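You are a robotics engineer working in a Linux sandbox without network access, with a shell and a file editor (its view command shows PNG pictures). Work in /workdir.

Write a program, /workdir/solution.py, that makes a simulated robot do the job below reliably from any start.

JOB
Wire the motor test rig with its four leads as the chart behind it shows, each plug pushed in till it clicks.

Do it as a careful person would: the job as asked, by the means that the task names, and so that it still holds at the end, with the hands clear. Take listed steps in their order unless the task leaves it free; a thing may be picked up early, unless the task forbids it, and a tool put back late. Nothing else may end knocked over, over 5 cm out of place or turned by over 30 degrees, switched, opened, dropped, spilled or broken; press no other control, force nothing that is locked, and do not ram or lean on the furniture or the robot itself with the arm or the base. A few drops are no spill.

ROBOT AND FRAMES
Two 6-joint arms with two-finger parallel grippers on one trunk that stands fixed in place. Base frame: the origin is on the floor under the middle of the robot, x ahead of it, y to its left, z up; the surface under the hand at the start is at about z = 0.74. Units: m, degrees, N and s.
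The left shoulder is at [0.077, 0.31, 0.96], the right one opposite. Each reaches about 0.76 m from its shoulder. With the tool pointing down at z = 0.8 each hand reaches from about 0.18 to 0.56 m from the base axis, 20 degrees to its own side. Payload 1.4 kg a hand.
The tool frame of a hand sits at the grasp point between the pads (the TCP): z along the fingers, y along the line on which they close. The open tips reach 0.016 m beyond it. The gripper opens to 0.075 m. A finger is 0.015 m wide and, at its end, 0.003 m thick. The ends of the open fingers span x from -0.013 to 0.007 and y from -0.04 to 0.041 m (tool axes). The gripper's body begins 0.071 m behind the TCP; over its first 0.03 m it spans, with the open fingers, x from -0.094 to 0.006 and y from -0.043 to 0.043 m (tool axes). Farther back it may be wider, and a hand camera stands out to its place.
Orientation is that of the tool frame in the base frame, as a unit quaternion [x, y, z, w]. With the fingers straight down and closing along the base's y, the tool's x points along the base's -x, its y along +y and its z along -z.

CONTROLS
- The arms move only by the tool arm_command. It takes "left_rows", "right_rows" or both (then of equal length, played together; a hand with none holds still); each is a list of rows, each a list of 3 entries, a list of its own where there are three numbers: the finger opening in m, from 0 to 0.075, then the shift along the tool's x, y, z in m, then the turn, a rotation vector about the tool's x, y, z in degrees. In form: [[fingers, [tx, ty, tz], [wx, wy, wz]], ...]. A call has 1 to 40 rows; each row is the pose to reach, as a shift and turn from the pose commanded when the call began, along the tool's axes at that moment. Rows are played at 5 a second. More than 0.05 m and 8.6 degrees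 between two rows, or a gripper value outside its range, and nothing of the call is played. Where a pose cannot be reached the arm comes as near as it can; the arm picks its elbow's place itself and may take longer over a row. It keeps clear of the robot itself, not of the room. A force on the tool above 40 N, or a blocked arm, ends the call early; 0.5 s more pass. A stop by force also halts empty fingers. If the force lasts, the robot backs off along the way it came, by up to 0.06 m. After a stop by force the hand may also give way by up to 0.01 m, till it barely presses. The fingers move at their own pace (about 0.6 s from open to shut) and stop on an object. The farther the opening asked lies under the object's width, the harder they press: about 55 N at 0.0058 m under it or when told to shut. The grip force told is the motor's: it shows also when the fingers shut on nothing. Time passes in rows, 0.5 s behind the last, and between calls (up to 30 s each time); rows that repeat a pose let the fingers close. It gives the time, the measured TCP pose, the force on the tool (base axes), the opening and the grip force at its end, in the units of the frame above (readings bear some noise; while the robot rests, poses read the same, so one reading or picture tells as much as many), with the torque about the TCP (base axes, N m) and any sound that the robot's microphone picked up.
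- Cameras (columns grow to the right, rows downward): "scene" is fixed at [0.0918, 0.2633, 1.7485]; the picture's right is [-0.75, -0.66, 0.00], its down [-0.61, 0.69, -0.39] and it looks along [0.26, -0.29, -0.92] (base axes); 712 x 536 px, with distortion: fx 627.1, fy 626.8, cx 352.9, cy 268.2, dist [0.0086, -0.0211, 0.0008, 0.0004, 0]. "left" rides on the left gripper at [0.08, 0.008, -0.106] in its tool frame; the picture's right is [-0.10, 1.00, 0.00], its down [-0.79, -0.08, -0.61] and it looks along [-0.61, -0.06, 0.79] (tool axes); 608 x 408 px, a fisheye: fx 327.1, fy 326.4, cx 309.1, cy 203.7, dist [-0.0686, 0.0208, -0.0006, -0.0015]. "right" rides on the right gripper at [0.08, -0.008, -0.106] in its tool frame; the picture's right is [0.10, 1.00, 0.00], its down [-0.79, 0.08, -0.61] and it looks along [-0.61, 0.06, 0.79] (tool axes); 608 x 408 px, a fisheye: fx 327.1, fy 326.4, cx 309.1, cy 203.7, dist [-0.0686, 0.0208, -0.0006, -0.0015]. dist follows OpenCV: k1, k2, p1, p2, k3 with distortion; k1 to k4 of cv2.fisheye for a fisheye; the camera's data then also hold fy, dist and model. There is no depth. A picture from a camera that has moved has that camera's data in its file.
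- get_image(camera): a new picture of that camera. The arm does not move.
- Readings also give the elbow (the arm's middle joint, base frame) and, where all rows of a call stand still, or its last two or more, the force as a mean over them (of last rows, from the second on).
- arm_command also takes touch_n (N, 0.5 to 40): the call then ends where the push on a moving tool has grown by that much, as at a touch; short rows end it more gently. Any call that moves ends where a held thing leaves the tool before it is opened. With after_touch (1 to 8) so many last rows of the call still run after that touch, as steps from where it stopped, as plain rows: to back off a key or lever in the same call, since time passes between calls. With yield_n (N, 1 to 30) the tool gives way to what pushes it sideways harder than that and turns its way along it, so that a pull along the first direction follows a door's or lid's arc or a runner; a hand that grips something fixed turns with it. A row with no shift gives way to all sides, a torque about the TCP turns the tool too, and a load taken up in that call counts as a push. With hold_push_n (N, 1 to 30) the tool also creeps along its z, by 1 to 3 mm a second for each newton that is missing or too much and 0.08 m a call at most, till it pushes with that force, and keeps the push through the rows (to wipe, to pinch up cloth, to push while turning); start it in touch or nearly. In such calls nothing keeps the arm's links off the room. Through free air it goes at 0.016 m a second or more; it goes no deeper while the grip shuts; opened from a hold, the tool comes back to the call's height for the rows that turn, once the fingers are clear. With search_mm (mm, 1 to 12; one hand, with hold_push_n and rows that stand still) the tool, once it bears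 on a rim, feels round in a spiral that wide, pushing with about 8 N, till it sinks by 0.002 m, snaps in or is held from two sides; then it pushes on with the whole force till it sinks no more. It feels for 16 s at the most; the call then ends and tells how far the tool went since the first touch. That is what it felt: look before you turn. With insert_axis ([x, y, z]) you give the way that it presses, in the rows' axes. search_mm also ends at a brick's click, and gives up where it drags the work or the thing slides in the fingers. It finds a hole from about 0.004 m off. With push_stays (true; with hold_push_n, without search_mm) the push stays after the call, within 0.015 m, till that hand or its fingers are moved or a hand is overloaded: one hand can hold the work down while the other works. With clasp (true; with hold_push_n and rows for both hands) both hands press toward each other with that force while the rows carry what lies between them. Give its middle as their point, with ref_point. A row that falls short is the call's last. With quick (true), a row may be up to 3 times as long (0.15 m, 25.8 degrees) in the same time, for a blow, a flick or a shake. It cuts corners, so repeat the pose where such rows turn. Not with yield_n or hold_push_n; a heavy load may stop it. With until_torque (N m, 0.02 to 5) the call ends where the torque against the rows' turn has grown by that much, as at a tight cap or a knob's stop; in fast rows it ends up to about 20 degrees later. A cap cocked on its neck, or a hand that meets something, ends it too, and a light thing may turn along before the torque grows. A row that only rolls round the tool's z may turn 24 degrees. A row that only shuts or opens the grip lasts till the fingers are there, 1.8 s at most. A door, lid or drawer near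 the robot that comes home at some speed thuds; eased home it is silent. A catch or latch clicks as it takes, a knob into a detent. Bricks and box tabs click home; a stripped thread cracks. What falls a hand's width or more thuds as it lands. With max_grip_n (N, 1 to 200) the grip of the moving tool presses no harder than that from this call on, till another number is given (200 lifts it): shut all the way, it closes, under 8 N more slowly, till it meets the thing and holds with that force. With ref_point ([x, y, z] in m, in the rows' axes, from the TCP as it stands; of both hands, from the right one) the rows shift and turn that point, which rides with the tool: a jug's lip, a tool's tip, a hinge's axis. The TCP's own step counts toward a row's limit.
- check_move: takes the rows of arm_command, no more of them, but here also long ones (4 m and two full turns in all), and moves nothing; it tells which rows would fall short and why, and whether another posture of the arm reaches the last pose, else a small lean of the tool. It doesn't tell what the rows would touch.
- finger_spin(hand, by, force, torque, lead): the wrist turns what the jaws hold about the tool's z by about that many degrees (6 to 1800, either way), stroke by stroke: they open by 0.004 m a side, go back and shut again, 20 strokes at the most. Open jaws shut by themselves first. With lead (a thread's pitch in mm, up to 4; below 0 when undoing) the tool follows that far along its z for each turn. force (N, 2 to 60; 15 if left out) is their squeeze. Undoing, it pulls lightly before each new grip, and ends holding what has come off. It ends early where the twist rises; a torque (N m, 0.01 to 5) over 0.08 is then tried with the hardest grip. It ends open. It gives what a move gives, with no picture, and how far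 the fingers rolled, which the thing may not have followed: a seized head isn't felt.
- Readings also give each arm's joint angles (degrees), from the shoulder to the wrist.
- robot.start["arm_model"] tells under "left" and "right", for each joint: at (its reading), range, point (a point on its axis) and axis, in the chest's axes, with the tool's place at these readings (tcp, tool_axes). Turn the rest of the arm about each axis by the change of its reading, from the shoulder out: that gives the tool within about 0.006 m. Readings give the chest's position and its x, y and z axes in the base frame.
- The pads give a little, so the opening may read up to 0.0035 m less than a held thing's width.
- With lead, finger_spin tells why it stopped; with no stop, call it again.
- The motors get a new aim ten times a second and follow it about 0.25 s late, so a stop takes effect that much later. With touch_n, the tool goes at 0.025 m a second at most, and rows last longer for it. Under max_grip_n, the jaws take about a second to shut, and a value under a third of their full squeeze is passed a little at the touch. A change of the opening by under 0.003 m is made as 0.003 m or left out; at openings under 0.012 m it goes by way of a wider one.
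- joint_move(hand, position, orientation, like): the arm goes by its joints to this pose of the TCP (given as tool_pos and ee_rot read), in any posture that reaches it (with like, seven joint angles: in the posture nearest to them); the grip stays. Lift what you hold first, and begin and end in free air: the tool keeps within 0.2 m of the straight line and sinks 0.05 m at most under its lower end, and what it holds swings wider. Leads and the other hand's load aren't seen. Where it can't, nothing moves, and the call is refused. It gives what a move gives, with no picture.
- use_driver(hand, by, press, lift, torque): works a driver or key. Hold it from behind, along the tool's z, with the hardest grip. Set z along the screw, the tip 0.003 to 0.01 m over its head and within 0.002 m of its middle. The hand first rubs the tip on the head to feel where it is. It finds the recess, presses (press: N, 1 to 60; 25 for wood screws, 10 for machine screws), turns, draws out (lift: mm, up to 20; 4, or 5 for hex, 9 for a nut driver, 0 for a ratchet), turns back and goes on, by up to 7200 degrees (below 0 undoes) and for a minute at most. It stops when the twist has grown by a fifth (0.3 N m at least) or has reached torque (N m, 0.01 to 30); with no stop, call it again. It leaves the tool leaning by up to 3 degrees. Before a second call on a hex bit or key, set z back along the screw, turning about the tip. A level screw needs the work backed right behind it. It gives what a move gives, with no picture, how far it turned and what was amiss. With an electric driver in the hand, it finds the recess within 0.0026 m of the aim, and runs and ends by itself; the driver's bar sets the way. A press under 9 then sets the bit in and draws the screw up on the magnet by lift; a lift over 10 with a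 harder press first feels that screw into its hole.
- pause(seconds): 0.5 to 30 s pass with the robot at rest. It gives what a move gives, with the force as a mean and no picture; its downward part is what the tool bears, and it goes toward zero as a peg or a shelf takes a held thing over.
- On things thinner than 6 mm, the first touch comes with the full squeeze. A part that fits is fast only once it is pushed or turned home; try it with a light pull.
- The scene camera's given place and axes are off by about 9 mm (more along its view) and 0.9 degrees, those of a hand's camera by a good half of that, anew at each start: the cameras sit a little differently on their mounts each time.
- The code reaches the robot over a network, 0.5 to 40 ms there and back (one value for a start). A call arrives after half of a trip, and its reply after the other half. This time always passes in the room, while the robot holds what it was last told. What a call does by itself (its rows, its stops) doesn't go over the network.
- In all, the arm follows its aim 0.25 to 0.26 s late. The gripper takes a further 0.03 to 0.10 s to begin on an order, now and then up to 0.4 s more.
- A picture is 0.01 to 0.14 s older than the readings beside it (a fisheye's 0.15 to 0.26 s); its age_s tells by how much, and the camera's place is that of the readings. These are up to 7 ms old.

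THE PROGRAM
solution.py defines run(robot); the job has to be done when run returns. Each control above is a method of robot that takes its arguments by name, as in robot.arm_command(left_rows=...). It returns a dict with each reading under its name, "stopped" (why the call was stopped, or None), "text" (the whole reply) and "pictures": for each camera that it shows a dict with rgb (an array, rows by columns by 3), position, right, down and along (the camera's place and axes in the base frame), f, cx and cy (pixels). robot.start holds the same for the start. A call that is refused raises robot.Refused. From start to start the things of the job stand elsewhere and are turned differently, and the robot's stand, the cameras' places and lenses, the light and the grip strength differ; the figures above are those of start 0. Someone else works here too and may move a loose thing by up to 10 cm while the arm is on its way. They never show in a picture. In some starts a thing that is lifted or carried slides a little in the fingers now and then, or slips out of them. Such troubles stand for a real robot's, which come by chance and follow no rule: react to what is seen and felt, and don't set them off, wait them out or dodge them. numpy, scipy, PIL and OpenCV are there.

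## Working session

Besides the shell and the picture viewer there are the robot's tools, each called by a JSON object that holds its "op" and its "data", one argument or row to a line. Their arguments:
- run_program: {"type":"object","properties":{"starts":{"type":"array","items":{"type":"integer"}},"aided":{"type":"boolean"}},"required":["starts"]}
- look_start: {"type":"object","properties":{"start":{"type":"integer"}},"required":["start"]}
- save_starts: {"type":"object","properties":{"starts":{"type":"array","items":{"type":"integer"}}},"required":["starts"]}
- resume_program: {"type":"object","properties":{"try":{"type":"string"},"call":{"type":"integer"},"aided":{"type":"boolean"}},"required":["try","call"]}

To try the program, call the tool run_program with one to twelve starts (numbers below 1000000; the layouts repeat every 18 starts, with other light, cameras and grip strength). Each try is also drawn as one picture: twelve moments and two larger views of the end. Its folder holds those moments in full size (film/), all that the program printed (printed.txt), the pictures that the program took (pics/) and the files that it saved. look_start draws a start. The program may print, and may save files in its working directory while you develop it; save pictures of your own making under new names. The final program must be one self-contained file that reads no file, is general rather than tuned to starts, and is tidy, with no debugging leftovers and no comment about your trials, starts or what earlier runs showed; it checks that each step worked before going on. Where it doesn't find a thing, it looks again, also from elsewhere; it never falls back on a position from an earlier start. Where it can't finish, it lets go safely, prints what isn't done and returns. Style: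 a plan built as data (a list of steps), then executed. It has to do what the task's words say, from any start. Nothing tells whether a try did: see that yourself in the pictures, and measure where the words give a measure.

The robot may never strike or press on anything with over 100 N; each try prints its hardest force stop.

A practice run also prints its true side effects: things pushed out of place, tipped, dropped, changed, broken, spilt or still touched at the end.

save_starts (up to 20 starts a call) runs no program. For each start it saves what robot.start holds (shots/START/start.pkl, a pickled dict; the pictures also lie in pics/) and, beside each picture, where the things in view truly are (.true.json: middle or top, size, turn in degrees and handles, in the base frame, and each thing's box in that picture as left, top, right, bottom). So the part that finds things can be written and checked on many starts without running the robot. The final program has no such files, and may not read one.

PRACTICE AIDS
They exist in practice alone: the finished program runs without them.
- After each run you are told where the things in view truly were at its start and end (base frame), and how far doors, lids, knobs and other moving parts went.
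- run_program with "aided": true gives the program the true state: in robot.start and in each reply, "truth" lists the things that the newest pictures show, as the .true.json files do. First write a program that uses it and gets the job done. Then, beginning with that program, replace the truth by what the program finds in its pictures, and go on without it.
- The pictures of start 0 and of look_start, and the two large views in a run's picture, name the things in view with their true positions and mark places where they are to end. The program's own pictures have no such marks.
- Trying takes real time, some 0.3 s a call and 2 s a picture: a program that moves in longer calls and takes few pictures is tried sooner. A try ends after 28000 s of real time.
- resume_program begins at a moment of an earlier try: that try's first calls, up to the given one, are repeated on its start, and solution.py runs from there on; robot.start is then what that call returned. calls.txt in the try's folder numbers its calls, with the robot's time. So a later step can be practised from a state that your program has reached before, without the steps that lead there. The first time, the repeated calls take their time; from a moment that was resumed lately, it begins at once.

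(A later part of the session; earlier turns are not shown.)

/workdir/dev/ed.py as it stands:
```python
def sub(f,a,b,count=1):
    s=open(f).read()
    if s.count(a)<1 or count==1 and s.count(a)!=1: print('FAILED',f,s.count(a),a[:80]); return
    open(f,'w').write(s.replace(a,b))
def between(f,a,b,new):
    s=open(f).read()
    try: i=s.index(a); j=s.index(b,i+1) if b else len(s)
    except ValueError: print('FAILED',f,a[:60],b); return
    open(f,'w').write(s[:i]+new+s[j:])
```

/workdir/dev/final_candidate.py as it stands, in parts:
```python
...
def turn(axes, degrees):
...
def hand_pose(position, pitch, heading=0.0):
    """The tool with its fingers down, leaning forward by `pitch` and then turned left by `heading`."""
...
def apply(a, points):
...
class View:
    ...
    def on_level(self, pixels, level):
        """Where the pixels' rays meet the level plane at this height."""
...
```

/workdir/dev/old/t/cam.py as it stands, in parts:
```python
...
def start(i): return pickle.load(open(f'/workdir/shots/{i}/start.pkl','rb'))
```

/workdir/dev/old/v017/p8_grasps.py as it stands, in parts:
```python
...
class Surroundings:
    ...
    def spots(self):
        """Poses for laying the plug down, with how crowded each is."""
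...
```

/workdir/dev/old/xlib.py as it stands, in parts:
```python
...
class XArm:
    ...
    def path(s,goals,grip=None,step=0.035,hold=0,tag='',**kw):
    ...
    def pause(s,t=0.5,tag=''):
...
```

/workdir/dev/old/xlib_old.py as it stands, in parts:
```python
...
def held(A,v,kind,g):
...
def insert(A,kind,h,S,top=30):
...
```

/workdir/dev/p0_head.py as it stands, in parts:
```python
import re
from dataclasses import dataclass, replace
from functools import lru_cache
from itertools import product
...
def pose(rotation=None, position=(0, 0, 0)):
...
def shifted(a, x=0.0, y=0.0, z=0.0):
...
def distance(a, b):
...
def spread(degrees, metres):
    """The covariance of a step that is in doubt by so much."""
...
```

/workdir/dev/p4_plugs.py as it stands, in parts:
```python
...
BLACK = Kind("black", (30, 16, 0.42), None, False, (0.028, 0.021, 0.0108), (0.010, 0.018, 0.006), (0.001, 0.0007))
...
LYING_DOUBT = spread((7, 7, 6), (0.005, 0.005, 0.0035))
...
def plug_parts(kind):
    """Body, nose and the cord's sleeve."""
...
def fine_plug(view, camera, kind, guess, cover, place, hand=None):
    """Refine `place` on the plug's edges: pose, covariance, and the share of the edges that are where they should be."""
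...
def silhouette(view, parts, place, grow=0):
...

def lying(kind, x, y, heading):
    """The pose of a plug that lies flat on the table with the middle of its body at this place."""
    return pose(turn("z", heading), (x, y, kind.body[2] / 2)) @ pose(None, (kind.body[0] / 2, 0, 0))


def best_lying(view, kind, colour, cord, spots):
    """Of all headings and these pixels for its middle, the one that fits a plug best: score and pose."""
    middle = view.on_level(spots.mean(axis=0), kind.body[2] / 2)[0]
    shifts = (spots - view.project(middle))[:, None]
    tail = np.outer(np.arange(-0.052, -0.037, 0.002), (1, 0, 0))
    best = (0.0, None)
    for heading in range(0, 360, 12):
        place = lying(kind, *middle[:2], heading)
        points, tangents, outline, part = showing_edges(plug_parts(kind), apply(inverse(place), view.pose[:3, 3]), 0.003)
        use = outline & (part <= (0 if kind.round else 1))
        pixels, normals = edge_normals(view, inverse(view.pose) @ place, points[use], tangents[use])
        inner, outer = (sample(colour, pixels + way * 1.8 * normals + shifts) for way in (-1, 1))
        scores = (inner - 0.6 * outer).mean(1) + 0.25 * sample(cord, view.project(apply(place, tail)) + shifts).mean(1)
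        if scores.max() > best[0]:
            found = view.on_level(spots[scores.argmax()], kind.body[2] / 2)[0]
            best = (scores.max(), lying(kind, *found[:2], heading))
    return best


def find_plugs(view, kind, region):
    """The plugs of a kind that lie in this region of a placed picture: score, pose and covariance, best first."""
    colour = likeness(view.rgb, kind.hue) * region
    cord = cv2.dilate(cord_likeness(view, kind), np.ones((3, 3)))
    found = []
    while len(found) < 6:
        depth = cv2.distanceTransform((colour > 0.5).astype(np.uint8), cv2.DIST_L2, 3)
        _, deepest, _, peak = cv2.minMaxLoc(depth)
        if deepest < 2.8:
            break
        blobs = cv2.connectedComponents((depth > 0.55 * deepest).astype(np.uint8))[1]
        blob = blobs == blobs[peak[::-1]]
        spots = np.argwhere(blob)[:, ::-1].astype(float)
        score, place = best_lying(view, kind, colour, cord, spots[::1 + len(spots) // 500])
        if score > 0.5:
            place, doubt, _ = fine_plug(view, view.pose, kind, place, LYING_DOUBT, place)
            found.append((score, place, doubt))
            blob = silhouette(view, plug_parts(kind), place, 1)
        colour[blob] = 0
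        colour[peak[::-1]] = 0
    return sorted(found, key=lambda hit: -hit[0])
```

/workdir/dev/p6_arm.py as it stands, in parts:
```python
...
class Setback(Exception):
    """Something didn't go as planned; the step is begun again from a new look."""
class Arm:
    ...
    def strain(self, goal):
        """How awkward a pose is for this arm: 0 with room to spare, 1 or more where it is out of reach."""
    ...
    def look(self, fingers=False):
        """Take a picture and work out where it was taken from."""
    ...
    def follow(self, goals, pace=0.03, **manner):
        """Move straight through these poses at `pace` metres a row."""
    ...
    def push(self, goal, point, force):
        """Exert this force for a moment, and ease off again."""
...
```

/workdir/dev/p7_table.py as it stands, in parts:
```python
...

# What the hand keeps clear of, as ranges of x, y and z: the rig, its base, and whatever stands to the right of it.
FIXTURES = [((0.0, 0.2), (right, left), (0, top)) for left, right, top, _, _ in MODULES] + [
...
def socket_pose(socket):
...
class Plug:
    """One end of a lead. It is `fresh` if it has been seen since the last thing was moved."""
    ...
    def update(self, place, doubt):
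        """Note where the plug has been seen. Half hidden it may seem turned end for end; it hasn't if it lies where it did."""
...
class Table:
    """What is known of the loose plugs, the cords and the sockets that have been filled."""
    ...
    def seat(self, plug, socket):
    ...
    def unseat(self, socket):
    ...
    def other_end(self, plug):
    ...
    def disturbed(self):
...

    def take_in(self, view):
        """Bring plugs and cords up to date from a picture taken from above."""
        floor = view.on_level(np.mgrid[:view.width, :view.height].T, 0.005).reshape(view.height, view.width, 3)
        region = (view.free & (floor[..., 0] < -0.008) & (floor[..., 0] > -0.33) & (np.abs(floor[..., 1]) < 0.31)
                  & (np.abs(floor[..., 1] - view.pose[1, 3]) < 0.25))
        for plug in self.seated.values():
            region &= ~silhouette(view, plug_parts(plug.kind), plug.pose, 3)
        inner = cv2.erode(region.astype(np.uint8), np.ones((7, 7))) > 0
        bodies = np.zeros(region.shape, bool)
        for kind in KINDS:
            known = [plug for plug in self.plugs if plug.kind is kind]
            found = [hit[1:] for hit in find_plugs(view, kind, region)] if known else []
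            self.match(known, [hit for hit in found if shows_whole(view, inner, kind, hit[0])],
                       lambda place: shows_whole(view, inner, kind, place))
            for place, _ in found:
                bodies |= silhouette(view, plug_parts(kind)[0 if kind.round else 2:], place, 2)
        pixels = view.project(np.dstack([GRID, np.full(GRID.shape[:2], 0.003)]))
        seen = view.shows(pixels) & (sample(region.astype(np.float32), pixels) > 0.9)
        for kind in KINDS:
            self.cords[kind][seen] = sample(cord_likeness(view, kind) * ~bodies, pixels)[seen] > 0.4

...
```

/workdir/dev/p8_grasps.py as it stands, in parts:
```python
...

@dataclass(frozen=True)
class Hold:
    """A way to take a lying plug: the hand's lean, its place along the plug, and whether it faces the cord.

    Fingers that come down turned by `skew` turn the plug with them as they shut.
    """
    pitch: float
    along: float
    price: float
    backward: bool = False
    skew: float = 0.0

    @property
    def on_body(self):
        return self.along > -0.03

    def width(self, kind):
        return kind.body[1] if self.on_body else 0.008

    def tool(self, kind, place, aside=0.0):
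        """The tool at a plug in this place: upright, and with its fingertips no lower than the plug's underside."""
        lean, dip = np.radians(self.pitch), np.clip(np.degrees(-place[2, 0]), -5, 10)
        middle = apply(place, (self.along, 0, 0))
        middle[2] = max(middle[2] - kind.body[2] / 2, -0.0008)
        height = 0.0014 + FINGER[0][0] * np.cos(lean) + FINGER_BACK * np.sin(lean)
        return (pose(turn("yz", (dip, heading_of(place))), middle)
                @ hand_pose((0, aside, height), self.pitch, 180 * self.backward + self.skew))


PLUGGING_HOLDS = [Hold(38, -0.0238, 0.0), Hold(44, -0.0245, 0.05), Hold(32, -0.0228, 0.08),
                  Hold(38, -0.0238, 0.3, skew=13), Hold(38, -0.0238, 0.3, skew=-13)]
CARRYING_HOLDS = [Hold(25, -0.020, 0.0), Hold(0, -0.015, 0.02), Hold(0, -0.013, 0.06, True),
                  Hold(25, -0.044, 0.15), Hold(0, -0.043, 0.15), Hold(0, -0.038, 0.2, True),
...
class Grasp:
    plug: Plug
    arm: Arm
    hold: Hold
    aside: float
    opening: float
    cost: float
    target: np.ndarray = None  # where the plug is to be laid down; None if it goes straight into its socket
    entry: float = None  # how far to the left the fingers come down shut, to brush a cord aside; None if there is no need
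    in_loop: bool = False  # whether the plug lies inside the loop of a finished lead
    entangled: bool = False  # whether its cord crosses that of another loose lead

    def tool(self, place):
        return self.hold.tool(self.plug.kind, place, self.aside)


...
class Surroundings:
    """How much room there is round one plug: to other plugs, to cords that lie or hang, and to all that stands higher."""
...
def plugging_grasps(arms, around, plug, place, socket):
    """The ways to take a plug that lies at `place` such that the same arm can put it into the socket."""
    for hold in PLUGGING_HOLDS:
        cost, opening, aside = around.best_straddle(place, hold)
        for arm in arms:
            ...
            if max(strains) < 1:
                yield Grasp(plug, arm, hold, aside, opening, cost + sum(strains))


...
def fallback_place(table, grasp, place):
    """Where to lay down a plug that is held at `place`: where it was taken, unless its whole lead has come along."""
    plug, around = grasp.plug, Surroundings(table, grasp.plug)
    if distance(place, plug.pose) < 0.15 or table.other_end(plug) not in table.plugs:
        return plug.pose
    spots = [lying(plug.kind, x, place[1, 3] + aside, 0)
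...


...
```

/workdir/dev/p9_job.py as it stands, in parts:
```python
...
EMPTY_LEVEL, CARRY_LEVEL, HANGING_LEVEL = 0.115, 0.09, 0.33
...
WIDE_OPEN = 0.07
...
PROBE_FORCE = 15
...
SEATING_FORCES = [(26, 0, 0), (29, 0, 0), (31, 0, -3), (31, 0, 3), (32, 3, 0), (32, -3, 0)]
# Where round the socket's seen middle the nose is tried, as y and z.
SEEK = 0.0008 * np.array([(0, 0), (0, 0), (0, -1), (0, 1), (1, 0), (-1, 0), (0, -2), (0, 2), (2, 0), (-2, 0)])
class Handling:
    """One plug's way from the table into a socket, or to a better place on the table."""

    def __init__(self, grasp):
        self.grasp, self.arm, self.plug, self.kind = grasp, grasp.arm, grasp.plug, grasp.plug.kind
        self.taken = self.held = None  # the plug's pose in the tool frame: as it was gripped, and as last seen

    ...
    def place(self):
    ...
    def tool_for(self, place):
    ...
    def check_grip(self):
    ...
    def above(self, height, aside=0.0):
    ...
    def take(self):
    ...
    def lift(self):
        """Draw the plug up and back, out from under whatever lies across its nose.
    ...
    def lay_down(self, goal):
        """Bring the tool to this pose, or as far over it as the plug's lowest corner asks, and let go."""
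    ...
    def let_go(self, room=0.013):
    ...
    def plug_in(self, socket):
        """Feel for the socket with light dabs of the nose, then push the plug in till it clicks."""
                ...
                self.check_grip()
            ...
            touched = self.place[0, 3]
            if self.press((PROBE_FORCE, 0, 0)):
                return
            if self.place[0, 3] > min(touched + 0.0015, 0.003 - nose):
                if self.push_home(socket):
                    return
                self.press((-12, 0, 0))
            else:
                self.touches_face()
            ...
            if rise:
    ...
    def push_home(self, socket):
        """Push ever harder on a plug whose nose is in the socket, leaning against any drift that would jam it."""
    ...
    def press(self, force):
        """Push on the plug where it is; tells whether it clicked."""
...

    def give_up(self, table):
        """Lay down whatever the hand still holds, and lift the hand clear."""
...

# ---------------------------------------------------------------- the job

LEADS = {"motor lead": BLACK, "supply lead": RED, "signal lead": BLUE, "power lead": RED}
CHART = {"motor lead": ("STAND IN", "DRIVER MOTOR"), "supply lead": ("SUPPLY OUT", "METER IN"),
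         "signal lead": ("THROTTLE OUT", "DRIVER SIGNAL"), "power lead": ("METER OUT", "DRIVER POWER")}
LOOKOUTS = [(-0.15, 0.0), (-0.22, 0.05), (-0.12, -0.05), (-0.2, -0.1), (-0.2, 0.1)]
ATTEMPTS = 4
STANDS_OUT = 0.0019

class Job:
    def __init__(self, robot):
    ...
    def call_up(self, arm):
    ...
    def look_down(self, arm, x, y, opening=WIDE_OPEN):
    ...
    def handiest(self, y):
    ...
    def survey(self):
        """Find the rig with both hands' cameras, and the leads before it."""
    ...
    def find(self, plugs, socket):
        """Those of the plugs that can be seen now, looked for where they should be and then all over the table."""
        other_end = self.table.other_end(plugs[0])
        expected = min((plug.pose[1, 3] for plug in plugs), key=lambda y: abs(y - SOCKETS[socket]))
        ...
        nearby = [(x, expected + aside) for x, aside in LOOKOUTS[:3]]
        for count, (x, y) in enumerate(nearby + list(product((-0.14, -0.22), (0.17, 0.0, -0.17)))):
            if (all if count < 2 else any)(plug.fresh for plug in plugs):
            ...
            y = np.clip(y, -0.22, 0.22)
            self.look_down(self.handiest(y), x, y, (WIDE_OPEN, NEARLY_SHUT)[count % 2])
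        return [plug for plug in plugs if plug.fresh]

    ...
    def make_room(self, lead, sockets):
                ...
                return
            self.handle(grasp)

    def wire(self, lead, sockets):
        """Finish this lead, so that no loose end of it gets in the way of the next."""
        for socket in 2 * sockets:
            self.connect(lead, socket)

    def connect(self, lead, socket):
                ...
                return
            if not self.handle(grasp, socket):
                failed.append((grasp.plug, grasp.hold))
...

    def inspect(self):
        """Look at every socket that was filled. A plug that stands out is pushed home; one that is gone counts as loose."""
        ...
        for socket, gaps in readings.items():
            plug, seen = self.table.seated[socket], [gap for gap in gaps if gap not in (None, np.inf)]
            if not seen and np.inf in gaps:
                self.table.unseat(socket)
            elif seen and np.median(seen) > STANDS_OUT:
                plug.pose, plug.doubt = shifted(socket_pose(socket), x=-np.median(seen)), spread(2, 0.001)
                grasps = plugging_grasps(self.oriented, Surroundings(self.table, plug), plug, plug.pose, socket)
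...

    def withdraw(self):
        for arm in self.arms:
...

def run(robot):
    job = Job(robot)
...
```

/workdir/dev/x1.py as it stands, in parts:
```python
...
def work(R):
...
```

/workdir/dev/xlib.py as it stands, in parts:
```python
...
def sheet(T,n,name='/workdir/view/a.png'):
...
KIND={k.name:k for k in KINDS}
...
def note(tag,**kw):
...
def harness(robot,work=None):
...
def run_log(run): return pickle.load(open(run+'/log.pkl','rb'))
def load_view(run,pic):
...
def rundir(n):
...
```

```bash
cd /workdir/dev; mkdir -p old/v032; cp p[0-9]*.py old/v032/; cat > e.py <<'E'
from ed import *
f='p9_job.py'
sub(f,'''    def __init__(self, grasp):
        self.grasp, self.arm, self.plug, self.kind = grasp, grasp.arm, grasp.plug, grasp.plug.kind
''','''    def __init__(self, table, grasp):
        self.table, self.grasp = table, grasp
        self.arm, self.plug, self.kind = grasp.arm, grasp.plug, grasp.plug.kind
''')
between(f,'    def give_up(self, table):','# ---------------------------------------------------------------- the job','''    def pull_out(self, socket):
        """Draw a seated plug straight out, pulling no harder than it takes."""
        clear = shifted(socket_pose(socket), x=-0.025)
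        for force in PULLING_FORCES:
            self.arm.push(self.tool_for(clear), self.held[:3, 3], (-force, 0, 0))
            self.check_grip()
            self.arm.look()
            note("pull", force=force, at=(self.place, clear))
            if self.place[0, 3] < -0.006:
                self.table.unseat(socket)
                self.arm.follow([self.tool_for(shifted(clear, x=-0.035, z=0.02))], pace=0.015, free=False)
                return
        raise Setback(f"the plug didn't come out of {socket}")

    def give_up(self):
        """Lay down whatever loose plug the hand still holds, and lift the hand clear."""
        arm = self.arm
        if self.held is not None and arm.opening > 0.004 and arm.tool[2, 3] > 0.03 and self.plug in self.table.plugs:
            arm.follow([shifted(arm.tool, x=min(0, -0.05 - arm.tool[0, 3]))], pace=0.01, free=False)
            self.lay_down(self.grasp.tool(fallback_place(self.table, self.grasp, self.place)))
        else:
            self.let_go()

    # ---- what is done with a plug once it is taken

    def relocate(self):
        self.lift()
        self.lay_down(self.tool_for(self.grasp.target))

    def connect(self):
        self.lift()
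        self.plug_in(self.grasp.socket)
        self.let_go()

    def reconnect(self):
        self.pull_out(self.grasp.socket)
        self.plug_in(self.grasp.socket)
        self.let_go()

    def tighten(self):
        self.push_home(self.grasp.socket)
        self.let_go()


''')
sub(f,'''            if self.press((PROBE_FORCE, 0, 0)):
                return
            if self.place[0, 3] > min(touched + 0.0015, 0.003 - nose):
                if self.push_home(socket):
                    return
                self.press((-12, 0, 0))
''','''            clicked = self.press((PROBE_FORCE, 0, 0))
            entered = self.place[0, 3] > min(touched + 0.0015, 0.003 - nose)
            if clicked or entered and self.push_home(socket):
                self.table.seat(self.plug, socket)
                return
            if entered:
                self.press((-12, 0, 0))
''')
sub(f,"# Where round the socket's","PULLING_FORCES = (6, 12, 18, 24, 30)\n# Where round the socket's")
sub(f,'''            self.handle(grasp)

    def wire(self, lead, sockets):
        """Finish this lead, so that no loose end of it gets in the way of the next."""
        for socket in 2 * sockets:
            self.connect(lead, socket)
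''','''            self.handle(grasp, Handling.relocate)

    def wire(self, lead, sockets):
        """Finish this lead, so that no loose end of it gets in the way of the next.

        Where its second end is lost or can't be taken, the whole lead is lifted by the first, so that it falls afresh.
        """
        for socket in 2 * sockets:
            self.connect(lead, socket)
        filled = [socket for socket in sockets if socket in self.table.seated]
        if len(filled) == 1:
            self.handle_seated(filled[0], 0.0, Handling.reconnect)
            for socket in sockets:
                self.connect(lead, socket)
''')
between(f,'            if not self.handle(grasp, socket):','    def inspect(self):','''            if not self.handle(grasp, Handling.connect if grasp.target is None else Handling.relocate):
                failed.append((grasp.plug, grasp.hold))
            if "pop" in self.heard:
                self.inspect()

    def handle(self, grasp, work):
        """Take a plug and do this work with it; tells whether that went well."""
        self.call_up(grasp.arm)
        self.table.disturbed()
        self.inspected = False
        handling = Handling(self.table, grasp)
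        try:
            handling.take()
            work(handling)
            return True
        except Setback as setback:
            note("setback", why=setback)
            print("Setback:", setback)
            try:
                handling.give_up()
            except Setback:
                handling.let_go()
            return False

    def handle_seated(self, socket, gap, work):
        """The same for the plug that stands so far out of this socket."""
        plug = self.table.seated[socket]
        plug.pose, plug.doubt = shifted(socket_pose(socket), x=-gap), spread(2, 0.001)
        grasps = plugging_grasps(self.oriented, Surroundings(self.table, plug), plug, plug.pose, socket)
        grasp = min(grasps, key=lambda grasp: grasp.cost, default=None)
        note("grasp", grasp=grasp, socket=work.__name__)
        if grasp is not None:
            self.handle(replace(grasp, entangled=True), work)

''')
sub(f,'''            plug, seen = self.table.seated[socket], [gap for gap in gaps if gap not in (None, np.inf)]
''','''            seen = [gap for gap in gaps if gap not in (None, np.inf)]
''')
between(f,'                plug.pose, plug.doubt = shifted(socket_pose(socket), x=-np.median(seen))','    def withdraw(','''                self.handle_seated(socket, np.median(seen), Handling.tighten)

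''')
between(f,'def run(robot):',None,'''@dataclass(frozen=True)
class Step:
    action: Callable
    details: tuple = ()


def make_plan():
    """Each step skips what is done already, so the later rounds only take up what the first one left."""
    wiring = [Step(Job.survey), Step(Job.make_room, ("power lead", CHART["motor lead"]))]
    wiring += [Step(Job.wire, (lead, sockets)) for lead, sockets in CHART.items()]
    return ROUNDS * (wiring + [Step(Job.inspect)]) + [Step(Job.withdraw)]


def execute(job, step):
    for _ in range(ATTEMPTS):
        try:
            step.action(job, *step.details)
            return
        except Setback as setback:
            print("Setback:", setback)


def run(robot):
    job = Job(robot)
    for step in make_plan():
        execute(job, step)
    missing = [(lead, socket) for lead, sockets in CHART.items() for socket in sockets if socket not in job.table.seated]
    for lead, socket in missing:
        print(f"Not done: the {lead} isn't in {socket}.")
    if not missing:
        print("All eight plugs have clicked home.")
''')
sub(f,"ATTEMPTS = 4\n","ROUNDS, ATTEMPTS = 3, 4\n")
sub('p0_head.py',"import re\n","import re\nfrom collections.abc import Callable\n")
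g='p8_grasps.py'
sub(g,"    target: np.ndarray = None  # where the plug is to be laid down; None if it goes straight into its socket\n","    socket: str = None  # the socket that the plug goes straight into\n    target: np.ndarray = None  # or else the place where it is laid down\n")
sub(g,"cost + sum(strains))","cost + sum(strains), socket=socket)")
sub(g,"    if distance(place, plug.pose) < 0.15 or table.other_end(plug) not in table.plugs:\n","    if plug.pose[0, 3] < -0.01 and (distance(place, plug.pose) < 0.15 or table.other_end(plug) not in table.plugs):\n")
sub(g,'''    """Where to lay down a plug that is held at `place`: where it was taken, unless its whole lead has come along."""''','''    """Where to lay down a plug that is held at `place`: where it lay before, unless its whole lead has come along."""''')
E
python e.py; cat x1.py stub.py lib.py; ls /workdir/shots | tr '\n' ' '; python - <<'E'
import sys; sys.path.insert(0,'/workdir/dev')
from xlib import *
D=run_log(rundir('31.57'))
for n in range(252,260): print(n,D['calls'][n-1][0],list(D['calls'][n-1][1])[:2])
E
grep -n "survey\|press" ../runs/031_start57/notes.txt | awk -F: '{print $2}' | awk '$1>245&&$1<265' | cut -c1-150
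```

```text
from xlib import *
def work(R):
    s=int(os.getcwd().split('start')[-1]); variant=(s//18)%6
    job=Job(R); job.survey()
    plugs=sorted(job.loose('motor lead'),key=lambda p:p.pose[1,3])
    pick=plugs[1] if variant in(1,3) else plugs[0]
    def carry(self,place):
        goal=self.tool_for(place); a=self.arm; t=a.tool
        if variant in(0,3): a.follow([shifted(t,z=0.33-t[2,3]),shifted(t,z=0.33-t[2,3])],0.02); a.look(); a.follow([shifted(goal,y=0.2,z=0.22-goal[2,3])],0.02); a.travel(goal,0.22,0.02)
        if variant==1: a.travel(goal,0.22,0.02)
        if variant==2: a.travel(goal,0.07,0.015)
        if variant==4: a.follow([shifted(t,x=-0.1,z=0.04),shifted(goal,x=-0.14,y=0.1,z=0.09-goal[2,3])],0.015); a.travel(goal,0.09,0.02)
    Handling.carry=carry
    for k in range(3):
        arms=job.oriented
        gs=list(plugging_grasps(arms,Surroundings(job.table,pick),pick,pick.pose,'STAND IN'))
        if not gs: out('no grasp'); return
        g=sorted(gs,key=lambda g:g.cost)[min(k,len(gs)-1)]; note('grasp',grasp=g,socket='STAND IN')
        if job.handle(g,'STAND IN'): break
        job.find([pick],'STAND IN')
    job.look_down(job.right,-0.2,0.0,NEARLY_SHUT)
import sys; sys.path.insert(0,'/workdir/dev')
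import xlib
def run(robot): xlib.harness(robot)
import glob,os
_d=os.path.dirname(os.path.abspath(__file__))
for _f in sorted(glob.glob(_d+'/p[0-9]*.py')): exec(compile(open(_f).read(),_f,'exec'))
0 1 10 11 12 13 14 15 16 17 2 3 4 5 6 7 8 9 252 get_image ['camera']
253 arm_command ['right_rows']
254 arm_command ['right_rows']
255 arm_command ['right_rows']
256 get_image ['camera']
257 arm_command ['right_rows']
258 get_image ['camera']
259 arm_command ['right_rows']
248 press force=[15, 0, 0] heard= [-0.2 -0.1  0.2] [-5.8 -0.2  0.1] m13 T[ 0.2  0.1 -1.2] 0 90
250 press force=[26, 0, 0] heard=snap [ 0.1 -0.3  0. ] [-0.1 -0.1  0.1] m12 T[-0.1  0.3 -1.2] 0 90
252 press force=[26, 0, 0] heard= [-0.2  0.6  0.1] [ 0.1 -0.2  0.1] m12 T[ 0.1  0.2 -1. ] 0 89
256 survey m10 pow(-70,-167,-3) sig(-20,20,-49) sig(-17,36,-49) pow(-77,-228,-4)
258 survey m6 pow(-69,-168,-3) sup(-40,98,-26) sig(-20,20,-49) sig(-17,35,-49) sup(-18,141,-33) pow(-75,-230,-2)
260 survey m11 pow(-70,-166,-3) sup(-40,98,-26) sig(-20,20,-49) sig(-17,35,-49) sup(-18,141,-33) pow(-77,-228,-4)
263 survey m16 pow(-70,-166,-3) sup(-42,96,-28) sig(-20,20,-45) sig(-17,36,-51) sup(-18,141,-33) pow(-77,-228,-4)
```

{"op": "save_starts", "data": {
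  "starts": [57]
}}

```text
shots/57: start.pkl, pics/000_scene.true.json, pics/000_right.true.json, pics/000_left.true.json
```

```bash
cd /workdir/dev; cat > x2.py <<'E'
# go on from a logged survey of an earlier try
from xlib import *
def make(spec,call,steps=None):
    def work(R):
        s=int(spec.split('.')[1]); start=pickle.load(open(f'/workdir/shots/{s}/start.pkl','rb'))
        pics={}
        for side in('left','right'):
            r=R.get_image(camera=side); pics[side]=r['pictures'][side]
        R.pause(seconds=0.5); start.update({k:v for k,v in R.last.items() if k!='pictures'}); start['pictures']=pics; R.start=start
        job=Job(R); e=max((e for e in run_log(rundir(spec))['log'] if e['tag']=='survey' and e['n']<=call),key=lambda e:e['n'])
        T=job.table; T.plugs=[Plug(KIND[k],l,p,LYING_DOUBT) for k,l,p,f in e['plugs']]
        for socket in e['seated']:
            lead=next(l for l,ss in CHART.items() if socket in ss); T.seat(Plug(LEADS[lead],lead),socket)
        job.found=set(KINDS); job.survey()
        for step in steps or make_plan(): execute(job,step)
    return work
E
cat > ../solution.py <<'E'
import sys; sys.path.insert(0,'/workdir/dev')
import xlib,x2
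def run(robot): xlib.harness(robot,x2.make('31.57',258))
E
```

```text
(no output)
```

{"op": "resume_program", "data": {
  "try": "031_start57",
  "call": 258,
  "aided": true
}}

```text
start 57: the program ran to its end; ended at 1620 s after 607 calls; force stops 3, the hardest at 40 N; side effects: none; picture: runs/034_start57/film.png
truly, at the start (base frame, m): red lead middle [0.359, 0.077, 0.746]; red lead plug middle [0.432, 0.157, 0.745], turned -59.0 degrees; red lead plug middle [0.463, 0.108, 0.746], turned -58.0 degrees; red lead middle [0.363, -0.074, 0.743]; red lead plug middle [0.471, -0.078, 0.745], turned -107.0 degrees; red lead plug middle [0.454, -0.133, 0.745], turned -107.0 degrees; blue lead middle [0.361, 0.041, 0.743]; blue lead plug middle [0.473, 0.052, 0.746], turned -97.0 degrees; blue lead plug middle [0.46, -0.003, 0.746], turned -98.0 degrees; black lead middle [0.374, 0.216, 0.743]; black lead plug middle [0.467, 0.271, 0.745], turned -75.0 degrees; black lead plug middle [0.482, 0.215, 0.745], turned -75.0 degrees; orange motor arm middle [0.35, -0.323, 0.771], turned -88.0 degrees; blue motor arm middle [0.415, -0.323, 0.771], turned -89.0 degrees; arm board middle [0.447, -0.325, 0.748], turned -90.0 degrees; orange motor arm middle [0.479, -0.323, 0.771], turned -91.0 degrees
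truly, at the end (base frame, m): red lead middle [0.427, 0.221, 0.765]; red lead plug middle [0.527, 0.285, 0.782], turned -90.0 degrees; red lead plug middle [0.526, 0.152, 0.781], turned -93.0 degrees; red lead middle [0.425, 0.048, 0.771]; red lead plug middle [0.527, 0.101, 0.782], turned -90.0 degrees; red lead plug middle [0.527, -0.004, 0.782], turned -90.0 degrees; blue lead middle [0.446, 0.129, 0.769]; blue lead plug middle [0.529, 0.046, 0.782], turned -90.0 degrees; blue lead plug middle [0.529, 0.21, 0.782], turned -89.0 degrees; black lead middle [0.427, -0.145, 0.778]; black lead plug middle [0.527, -0.13, 0.782], turned -90.0 degrees; black lead plug middle [0.511, -0.093, 0.772], turned -45.0 degrees; orange motor arm middle [0.35, -0.323, 0.771], turned -88.0 degrees; blue motor arm middle [0.415, -0.323, 0.771], turned -89.0 degrees; orange motor arm middle [0.479, -0.323, 0.771], turned -91.0 degrees; arm board middle [0.447, -0.325, 0.748], turned -90.0 degrees
Setback: the left arm was stopped
Setback: the fingers don't hold the plug as they should
Setback: the fingers don't hold the plug as they should
Setback: the right arm was stopped
seen in:7 calls 607 t 1620 cpu 123 setbacks 4 dabs 32 snaps 8
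```

```bash
cd /workdir/dev; ./brief.sh 34 230; grep -E " pull |reconnect" ../runs/034_start57/notes.txt | cut -c1-160
```

```text
== 034_start57
ooooooooooo
34 DRIVER MOTOR |ooooooooo
56 DRIVER MOTOR |
56 motor right at(0,-206,0) H38/-24 op41 as0 enNone c0.57 reconnect | !67pop.pSpooooooooo
107 DRIVER MOTOR |
107 supply left at(-18,142,-32) H38/-24 op41 as0 enNone c0.17 TANGLE SUPPLY OUT | !118F [118 the left arm was stopped]oooooo 134 inspect gaps=0.1
134 supply left at(-18,142,-26) H38/-24 op34 as0 enNone c0.20 SUPPLY OUT |.pSpo
162 supply left at(-43,101,-32) H38/-24 op41 as0 enNone c0.64 METER IN |...pSpo
193 signal left at(-20,22,-38) H25/-70 op22 as-4 en-36 c2.12 TANGLE to(-174,6,-94) THROTTLE OUT | [206 the fingers don't hold the plug as they sh]o
210 signal left at(-22,19,-45) H25/-44 op22 as-4 en-28 c2.34 TANGLE to(-174,8,-95) THROTTLE OUT | [220 the fingers don't hold the plug as they sh]o
224 signal left at(-27,10,-48) H32/-23 op20 as0 enNone c0.93 TANGLE THROTTLE OUT |..pSpo
256 signal left at(-88,20,-69) H38/-24 op32 as0 en-28 c1.20 DRIVER SIGNAL |...pSpo
288 power left at(-71,-168,-3) H38/-24 op41 as0 en8 c0.14 TANGLE METER OUT |....p....p....p....p...pSpo
371 power right at(-77,-119,-48) H32/-23 op41 as0 enNone c0.18 DRIVER POWER |..pSpoooooo 411 inspect gaps=0.2 -0.3 1.2 -0.7 -1.0 -0.5 -0.3ooooooooo
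433 DRIVER MOTOR |ooooooooo
455 DRIVER MOTOR |
455 motor right at(0,-206,0) H38/-24 op41 as0 enNone c0.57 reconnect | !458F [458 the right arm was stopped]ooooooooo
483 DRIVER MOTOR |oooooo 497 inspect gaps=0.0 -0.8 1.6 -1.2 -0.9 -0.2 -0.5ooooooooo
519 DRIVER MOTOR |ooooooooo
541 DRIVER MOTOR |
541 motor right at(0,-206,0) H38/-24 op41 as0 enNone c0.57 reconnect | !552pop.pSpooooooooo
592 DRIVER MOTOR |oooooo 606 inspect gaps=-0.4 0.8 -1.0 -1.3 -0.5 -0.4 -0.0
56 grasp motor lead right at(0,-206,0) H38/-24 op41 as0 enNone c0.57 socket=reconnect
66 pull force=6 at[ 1.8 -3.9 -1. ] [21.7 -0.8 -1.7]
68 pull force=12 at[-0.7  2.9  1.6] [-21.8   2.3 -11. ]
455 grasp motor lead right at(0,-206,0) H38/-24 op41 as0 enNone c0.57 socket=reconnect
541 grasp motor lead right at(0,-206,0) H38/-24 op41 as0 enNone c0.57 socket=reconnect
551 pull force=6 at[ 1.9 -4.4 -1. ] [21.9 -0.5 -0.2]
553 pull force=12 at[-1.1  3.5  1.5] [-23.    1.8 -12.6]
```

View /workdir/runs/034_start57/film.png

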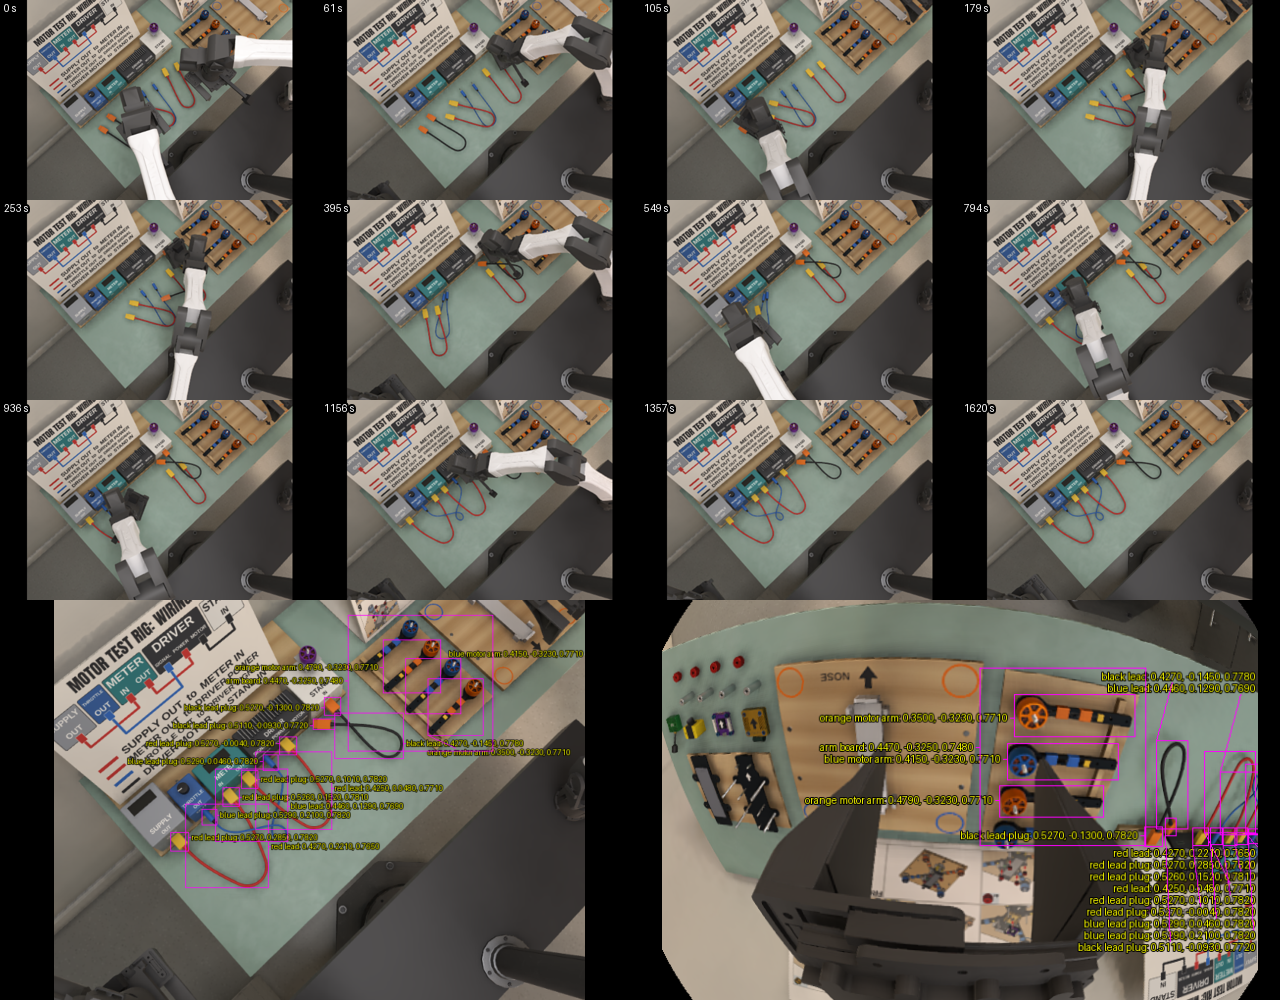

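```bash
cd /workdir/dev; cat > e.py <<'E'
from ed import *
f='p9_job.py'
sub(f,'''    def give_up(self):
''','''    def dangle(self):
        """Let the lead hang straight down from the hand and sway it, so that its free end slips off whatever holds it."""
        arm, top = self.arm, (-0.16, self.place[1, 3], HANGING_LEVEL)
        pitch = next(pitch for pitch in range(-40, 31, 10) if pitch == 30 or arm.strain(hand_pose(top, pitch)) < 0.5)
        upright = hand_pose(top, pitch)
        arm.follow([pose(arm.tool[:3, :3], top), upright], pace=0.02)
        arm.look()
        note("dangle", pitch=pitch)
        arm.follow([shifted(upright, x=way * 0.02) for way in (1, -1, 1, -1, 0)], pace=0.045)
        arm.look()

    def give_up(self):
''')
sub(f,'''        self.pull_out(self.grasp.socket)
''','''        self.pull_out(self.grasp.socket)
        self.dangle()
''')
sub(f,"self.handle(replace(grasp, entangled=True), work)","self.handle(grasp, work)")
E
python e.py; cat > ../solution.py <<'E'
import sys; sys.path.insert(0,'/workdir/dev')
import xlib,x2
from xlib import *
def go(job):
    job.handle_seated("STAND IN",0.0,Handling.reconnect); job.connect("motor lead","DRIVER MOTOR")
def run(robot): xlib.harness(robot,x2.make('31.57',258,[Step(go)]))
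E
```

```text
(no output)
```

{"op": "resume_program", "data": {
  "try": "031_start57",
  "call": 258,
  "aided": true
}}

```text
start 57: the program ran to its end; ended at 553 s after 66 calls; force stops 0; side effects: none; picture: runs/035_start57/film.png
truly, at the start (base frame, m): red lead middle [0.359, 0.077, 0.746]; red lead plug middle [0.432, 0.157, 0.745], turned -59.0 degrees; red lead plug middle [0.463, 0.108, 0.746], turned -58.0 degrees; red lead middle [0.363, -0.074, 0.743]; red lead plug middle [0.471, -0.078, 0.745], turned -107.0 degrees; red lead plug middle [0.454, -0.133, 0.745], turned -107.0 degrees; blue lead middle [0.361, 0.041, 0.743]; blue lead plug middle [0.473, 0.052, 0.746], turned -97.0 degrees; blue lead plug middle [0.46, -0.003, 0.746], turned -98.0 degrees; black lead middle [0.374, 0.216, 0.743]; black lead plug middle [0.467, 0.271, 0.745], turned -75.0 degrees; black lead plug middle [0.482, 0.215, 0.745], turned -75.0 degrees; orange motor arm middle [0.35, -0.323, 0.771], turned -88.0 degrees; blue motor arm middle [0.415, -0.323, 0.771], turned -89.0 degrees; arm board middle [0.447, -0.325, 0.748], turned -90.0 degrees; orange motor arm middle [0.479, -0.323, 0.771], turned -91.0 degrees
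truly, at the end (base frame, m): red lead middle [0.407, 0.252, 0.745]; red lead plug middle [0.511, 0.225, 0.745], turned -120.0 degrees; red lead plug middle [0.485, 0.179, 0.749], turned -118.0 degrees; red lead middle [0.345, -0.113, 0.743]; red lead plug middle [0.455, -0.091, 0.745], turned -93.0 degrees; red lead plug middle [0.443, -0.154, 0.745], turned -94.0 degrees; blue lead middle [0.442, 0.19, 0.743]; blue lead plug middle [0.516, 0.12, 0.746], turned -142.0 degrees; blue lead plug middle [0.512, 0.105, 0.746], turned -134.0 degrees; black lead middle [0.427, -0.145, 0.775]; black lead plug middle [0.527, -0.13, 0.782], turned -90.0 degrees; black lead plug middle [0.512, -0.094, 0.771], turned -45.0 degrees; orange motor arm middle [0.35, -0.323, 0.771], turned -88.0 degrees; arm board middle [0.447, -0.325, 0.748], turned -90.0 degrees; blue motor arm middle [0.415, -0.323, 0.771], turned -89.0 degrees; orange motor arm middle [0.479, -0.323, 0.771], turned -91.0 degrees
seen in:1 calls 66 t 553 cpu 16 setbacks 0 dabs 1 snaps 1
```

```bash
cd /workdir/dev; grep -E "dangle|pull" ../runs/035_start57/notes.txt; python - <<'E'
from xlib import *
run=rundir('35.57'); D=run_log(run); n=[e for e in D['log'] if e['tag']=='dangle'][0]['n']
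T=[]
for k in (n-3,n,n+2):
    while D['calls'][k-1][0]!='get_image': k-=1
    print(k,[(t['name'],t['centre'],t['yaw'],t['tilt']) for t in D['calls'][k-1][2]['truth'] if 'black lead' in t['name']])
    v=load_view(run,(k,'right')); T.append(v.rgb.astype(np.uint8)[::-1,::-1,::-1])
sheet(T,3)
E
```

```text
22 pull force=6 at[ 1.6 -3.8 -0.9] [23.  -0.2 -2.5]
24 pull force=12 at[-1.3  4.1  1.6] [-26.6  -0.  -14.3]
27 dangle pitch=20Traceback (most recent call last):
  File "<stdin>", line 6, in <module>
KeyError: 'yaw'
```

View /workdir/view/a.png

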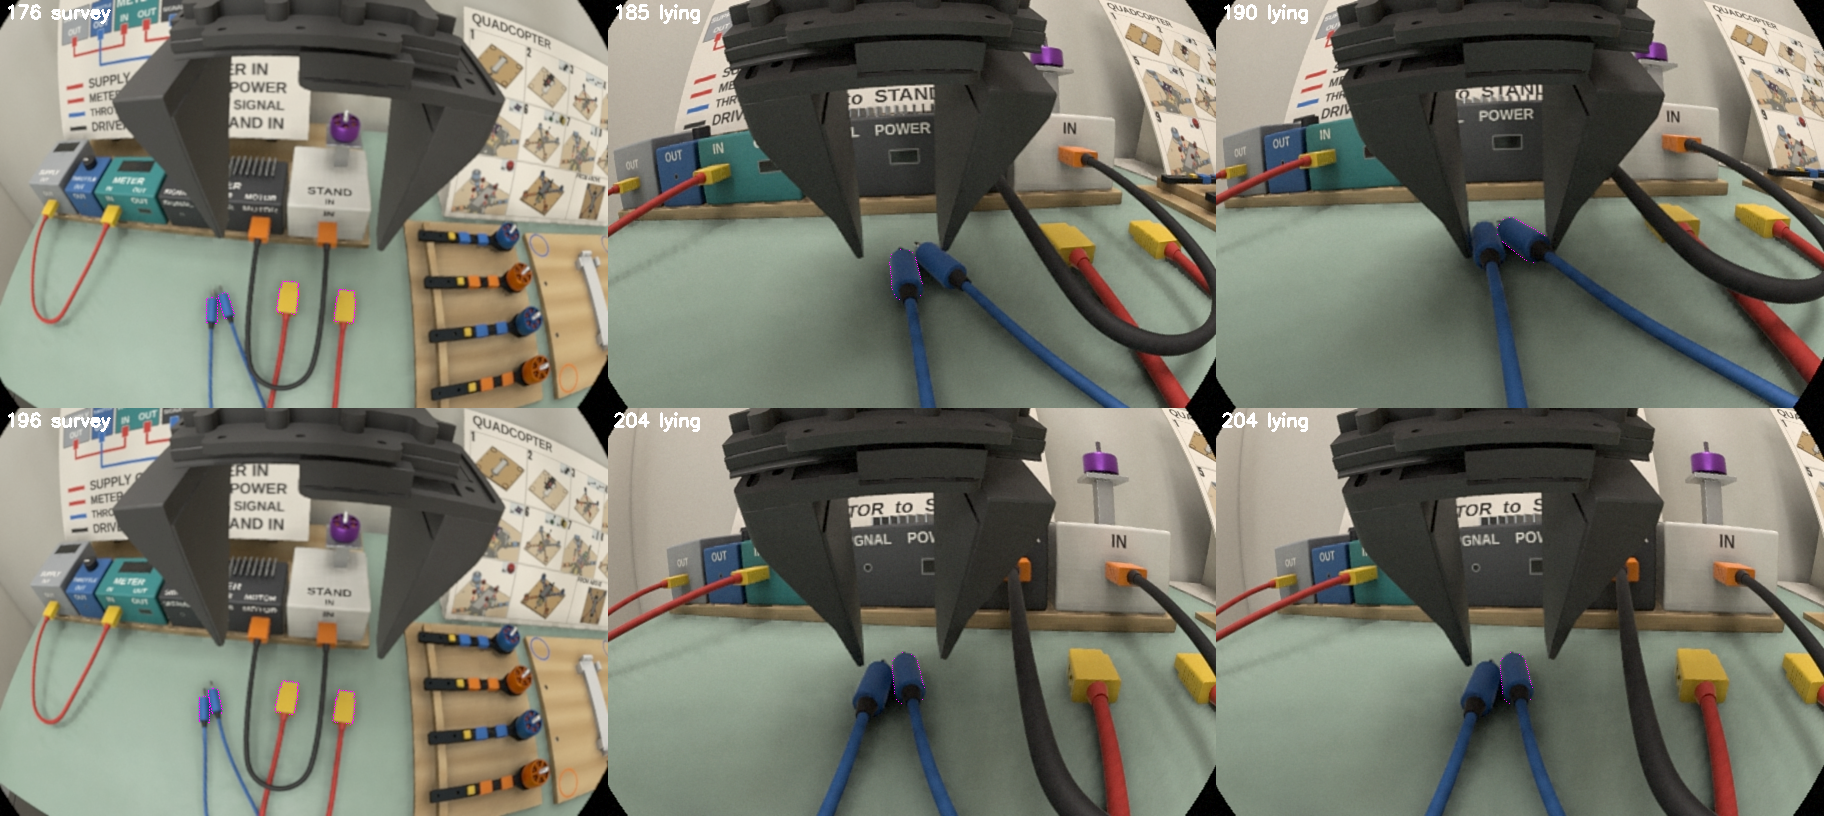

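```bash
cd /workdir/dev; cat > e.py <<'E'
from ed import *
f='p9_job.py'
between(f,'    def dangle(self):','    def give_up(self):','')
sub(f,"        self.dangle()\n","")
sub(f,'''        if grasp is not None:
            self.handle(grasp, work)''','''        if grasp is not None:
            self.handle(replace(grasp, entangled=True), work)''')
sub(f,'''        """Those of the plugs that can be seen now, looked for where they should be and then all over the table."""
''','''        """Those of the plugs that can be seen now: where they should be, anywhere on the table, or else over it."""
''')
sub(f,'''        for count, (x, y) in enumerate(nearby''','''        views = []
        for count, (x, y) in enumerate(nearby''')
sub(f,'''            self.look_down(self.handiest(y), x, y, (WIDE_OPEN, NEARLY_SHUT)[count % 2])
''','''            views.append(self.look_down(self.handiest(y), x, y, (WIDE_OPEN, NEARLY_SHUT)[count % 2]))
        if not any(plug.fresh for plug in plugs):
            self.table.find_hanging(plugs[0], [view for view in views if view])
            note("hanging", table=self.table)
''')
g='p7_table.py'
between(g,'    def take_in(self, view):','        inner = cv2.erode','''    def region(self, view, level, nearest):
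        """The part of a picture that shows this level before the rig, up to x = `nearest`, without the seated plugs."""
        floor = view.on_level(np.mgrid[:view.width, :view.height].T, level).reshape(view.height, view.width, 3)
        region = (view.free & (floor[..., 0] < nearest) & (floor[..., 0] > -0.33) & (np.abs(floor[..., 1]) < 0.31)
                  & (np.abs(floor[..., 1] - view.pose[1, 3]) < 0.25))
        for plug in self.seated.values():
            region &= ~silhouette(view, plug_parts(plug.kind), plug.pose, 3)
        return region

    def find_hanging(self, plug, views):
        """Look in these pictures for a plug that a cord holds up in the air."""
        hits = []
        for view, level in product(views, HANGING_HEIGHTS):
            region = self.region(view, level, 0.0)
            for other in self.plugs:
                if other.kind is plug.kind and other.lead != plug.lead:
                    region &= ~silhouette(view, plug_parts(other.kind), other.pose, 5)
            hits += find_plugs(view, plug.kind, region, level)
        if hits:
            plug.update(*max(hits, key=lambda hit: hit[0])[1:])

    def take_in(self, view):
        """Bring plugs and cords up to date from a picture taken from above."""
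        region = self.region(view, 0.005, -0.008)
''')
sub(g,"# What the hand keeps clear of","HANGING_HEIGHTS = (0.015, 0.035)\n\n# What the hand keeps clear of")
h='p4_plugs.py'
sub(h,'''def lying(kind, x, y, heading):
    """The pose of a plug that lies flat on the table with the middle of its body at this place."""
    return pose(turn("z", heading), (x, y, kind.body[2] / 2)) @''','''def lying(kind, x, y, heading, level=0.0):
    """The pose of a plug that lies flat on this level with the middle of its body at this place."""
    return pose(turn("z", heading), (x, y, level + kind.body[2] / 2)) @''')
sub(h,"def best_lying(view, kind, colour, cord, spots):","def best_lying(view, kind, colour, cord, spots, level):")
sub(h,"view.on_level(spots.mean(axis=0), kind.body[2] / 2)","view.on_level(spots.mean(axis=0), level + kind.body[2] / 2)")
sub(h,"lying(kind, *middle[:2], heading)","lying(kind, *middle[:2], heading, level)")
sub(h,"view.on_level(spots[scores.argmax()], kind.body[2] / 2)","view.on_level(spots[scores.argmax()], middle[2])")
sub(h,"lying(kind, *found[:2], heading)","lying(kind, *found[:2], heading, level)")
sub(h,'''def find_plugs(view, kind, region):
    """The plugs of a kind that lie in this region of a placed picture: score, pose and covariance, best first."""''','''def find_plugs(view, kind, region, level=0.0):
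    """The plugs of a kind in this region of a placed picture, about so high up: score, pose and covariance, best first."""''')
sub(h,"spots[::1 + len(spots) // 500])","spots[::1 + len(spots) // 500], level)")
sub(h,"fine_plug(view, view.pose, kind, place, LYING_DOUBT, place)","fine_plug(view, view.pose, kind, place, LYING_DOUBT * (6 if level else 1), place)")
E
python e.py; cat > t33.py <<'E'
from xlib import *
run=rundir('31.57'); D=run_log(run)
S=[e for e in D['log'] if e['tag']=='survey' and 255<e['n']<=276]
T=Table(LEADS); e=S[-1]; T.plugs=[Plug(KIND[k],l,p,LYING_DOUBT) for k,l,p,f in e['plugs']]; T.seat(Plug(BLACK,'motor lead'),'STAND IN')
for e in S:
    v=load_view(run,e['pic']); v.pose=e['camera']
    for level in HANGING_HEIGHTS:
        t0=time.time()
        for s,p,d in find_plugs(v,BLACK,T.region(v,level,0.0),level): print(e['n'],level,round(s,2),(apply(p,(-0.013,0,0))*1000).round(),Rotation.from_matrix(p[:3,:3]).as_euler('xyz',degrees=True).round(),(np.sqrt(np.diag(d))[3:]*1000).round(1),round(time.time()-t0,1))
print([t for t in D['calls'][257][2]['truth'] if 'black lead plug' in t['name']])
E
python t33.py
```

```text
256 0.015 1.03 [ -22. -167.   22.] [-16.  16.  42.] [4.6 0.6 7.1] 0.2
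256 0.035 1.0 [ -33. -167.   39.] [-20.  19.  40.] [4.5 0.6 7. ] 0.2
258 0.015 0.99 [ -20. -170.   21.] [-3. 11. 50.] [5.8 1.8 6.4] 0.2
258 0.035 0.97 [ -36. -165.   39.] [-5. 16. 44.] [5.7 1.8 6.4] 0.2
260 0.015 1.05 [ -24. -167.   24.] [-18.  17.  41.] [3.9 1.4 7. ] 0.2
260 0.035 0.94 [ -32. -169.   40.] [-18.  20.  40.] [3.8 1.4 6.8] 0.2
265 0.035 0.55 [ -35. -154.   43.] [-3. 16. 43.] [4.  5.2 6.2] 0.2
273 0.015 1.04 [ -22. -170.   23.] [-4. 11. 48.] [5.6 3.5 6.1] 0.2
273 0.035 1.05 [ -37. -161.   40.] [-5. 15. 45.] [5.5 3.5 6. ] 0.2
276 0.015 0.88 [ -20. -168.   21.] [-15.  14.  44.] [5.9 0.7 6.7] 0.2
276 0.035 0.97 [ -34. -168.   37.] [-14.  16.  42.] [5.8 0.7 6.6] 0.2
[{'name': 'black lead plug', 'centre': [0.527, -0.13, 0.782], 'size': [0.021, 0.011, 0.046], 'yaw': -90.0, 'tilt': 90, 'foot_top_z': [0.776, 0.788]}, {'name': 'black lead plug', 'centre': [0.515, -0.091, 0.767], 'size': [0.021, 0.011, 0.046], 'yaw': -44.0, 'tilt': 70, 'foot_top_z': [0.751, 0.784]}]
```

```bash
cd /workdir/dev; cat > e.py <<'E'
from ed import *
g='p7_table.py'
sub(g,"HANGING_HEIGHTS = (0.015, 0.035)","HANGING_HEIGHT = 0.02")
sub(g,"for view, level in product(views, HANGING_HEIGHTS):","for view in views:")
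sub(g,"self.region(view, level, 0.0)","self.region(view, HANGING_HEIGHT, 0.0)")
sub(g,"find_plugs(view, plug.kind, region, level)","find_plugs(view, plug.kind, region, HANGING_HEIGHT)")
E
python e.py; cat > ../solution.py <<'E'
import sys; sys.path.insert(0,'/workdir/dev')
import xlib,x2
from xlib import *
def go(job):
    job.connect("motor lead","DRIVER MOTOR")
def run(robot): xlib.harness(robot,x2.make('31.57',258,[Step(go)]))
E
```

```text
(no output)
```

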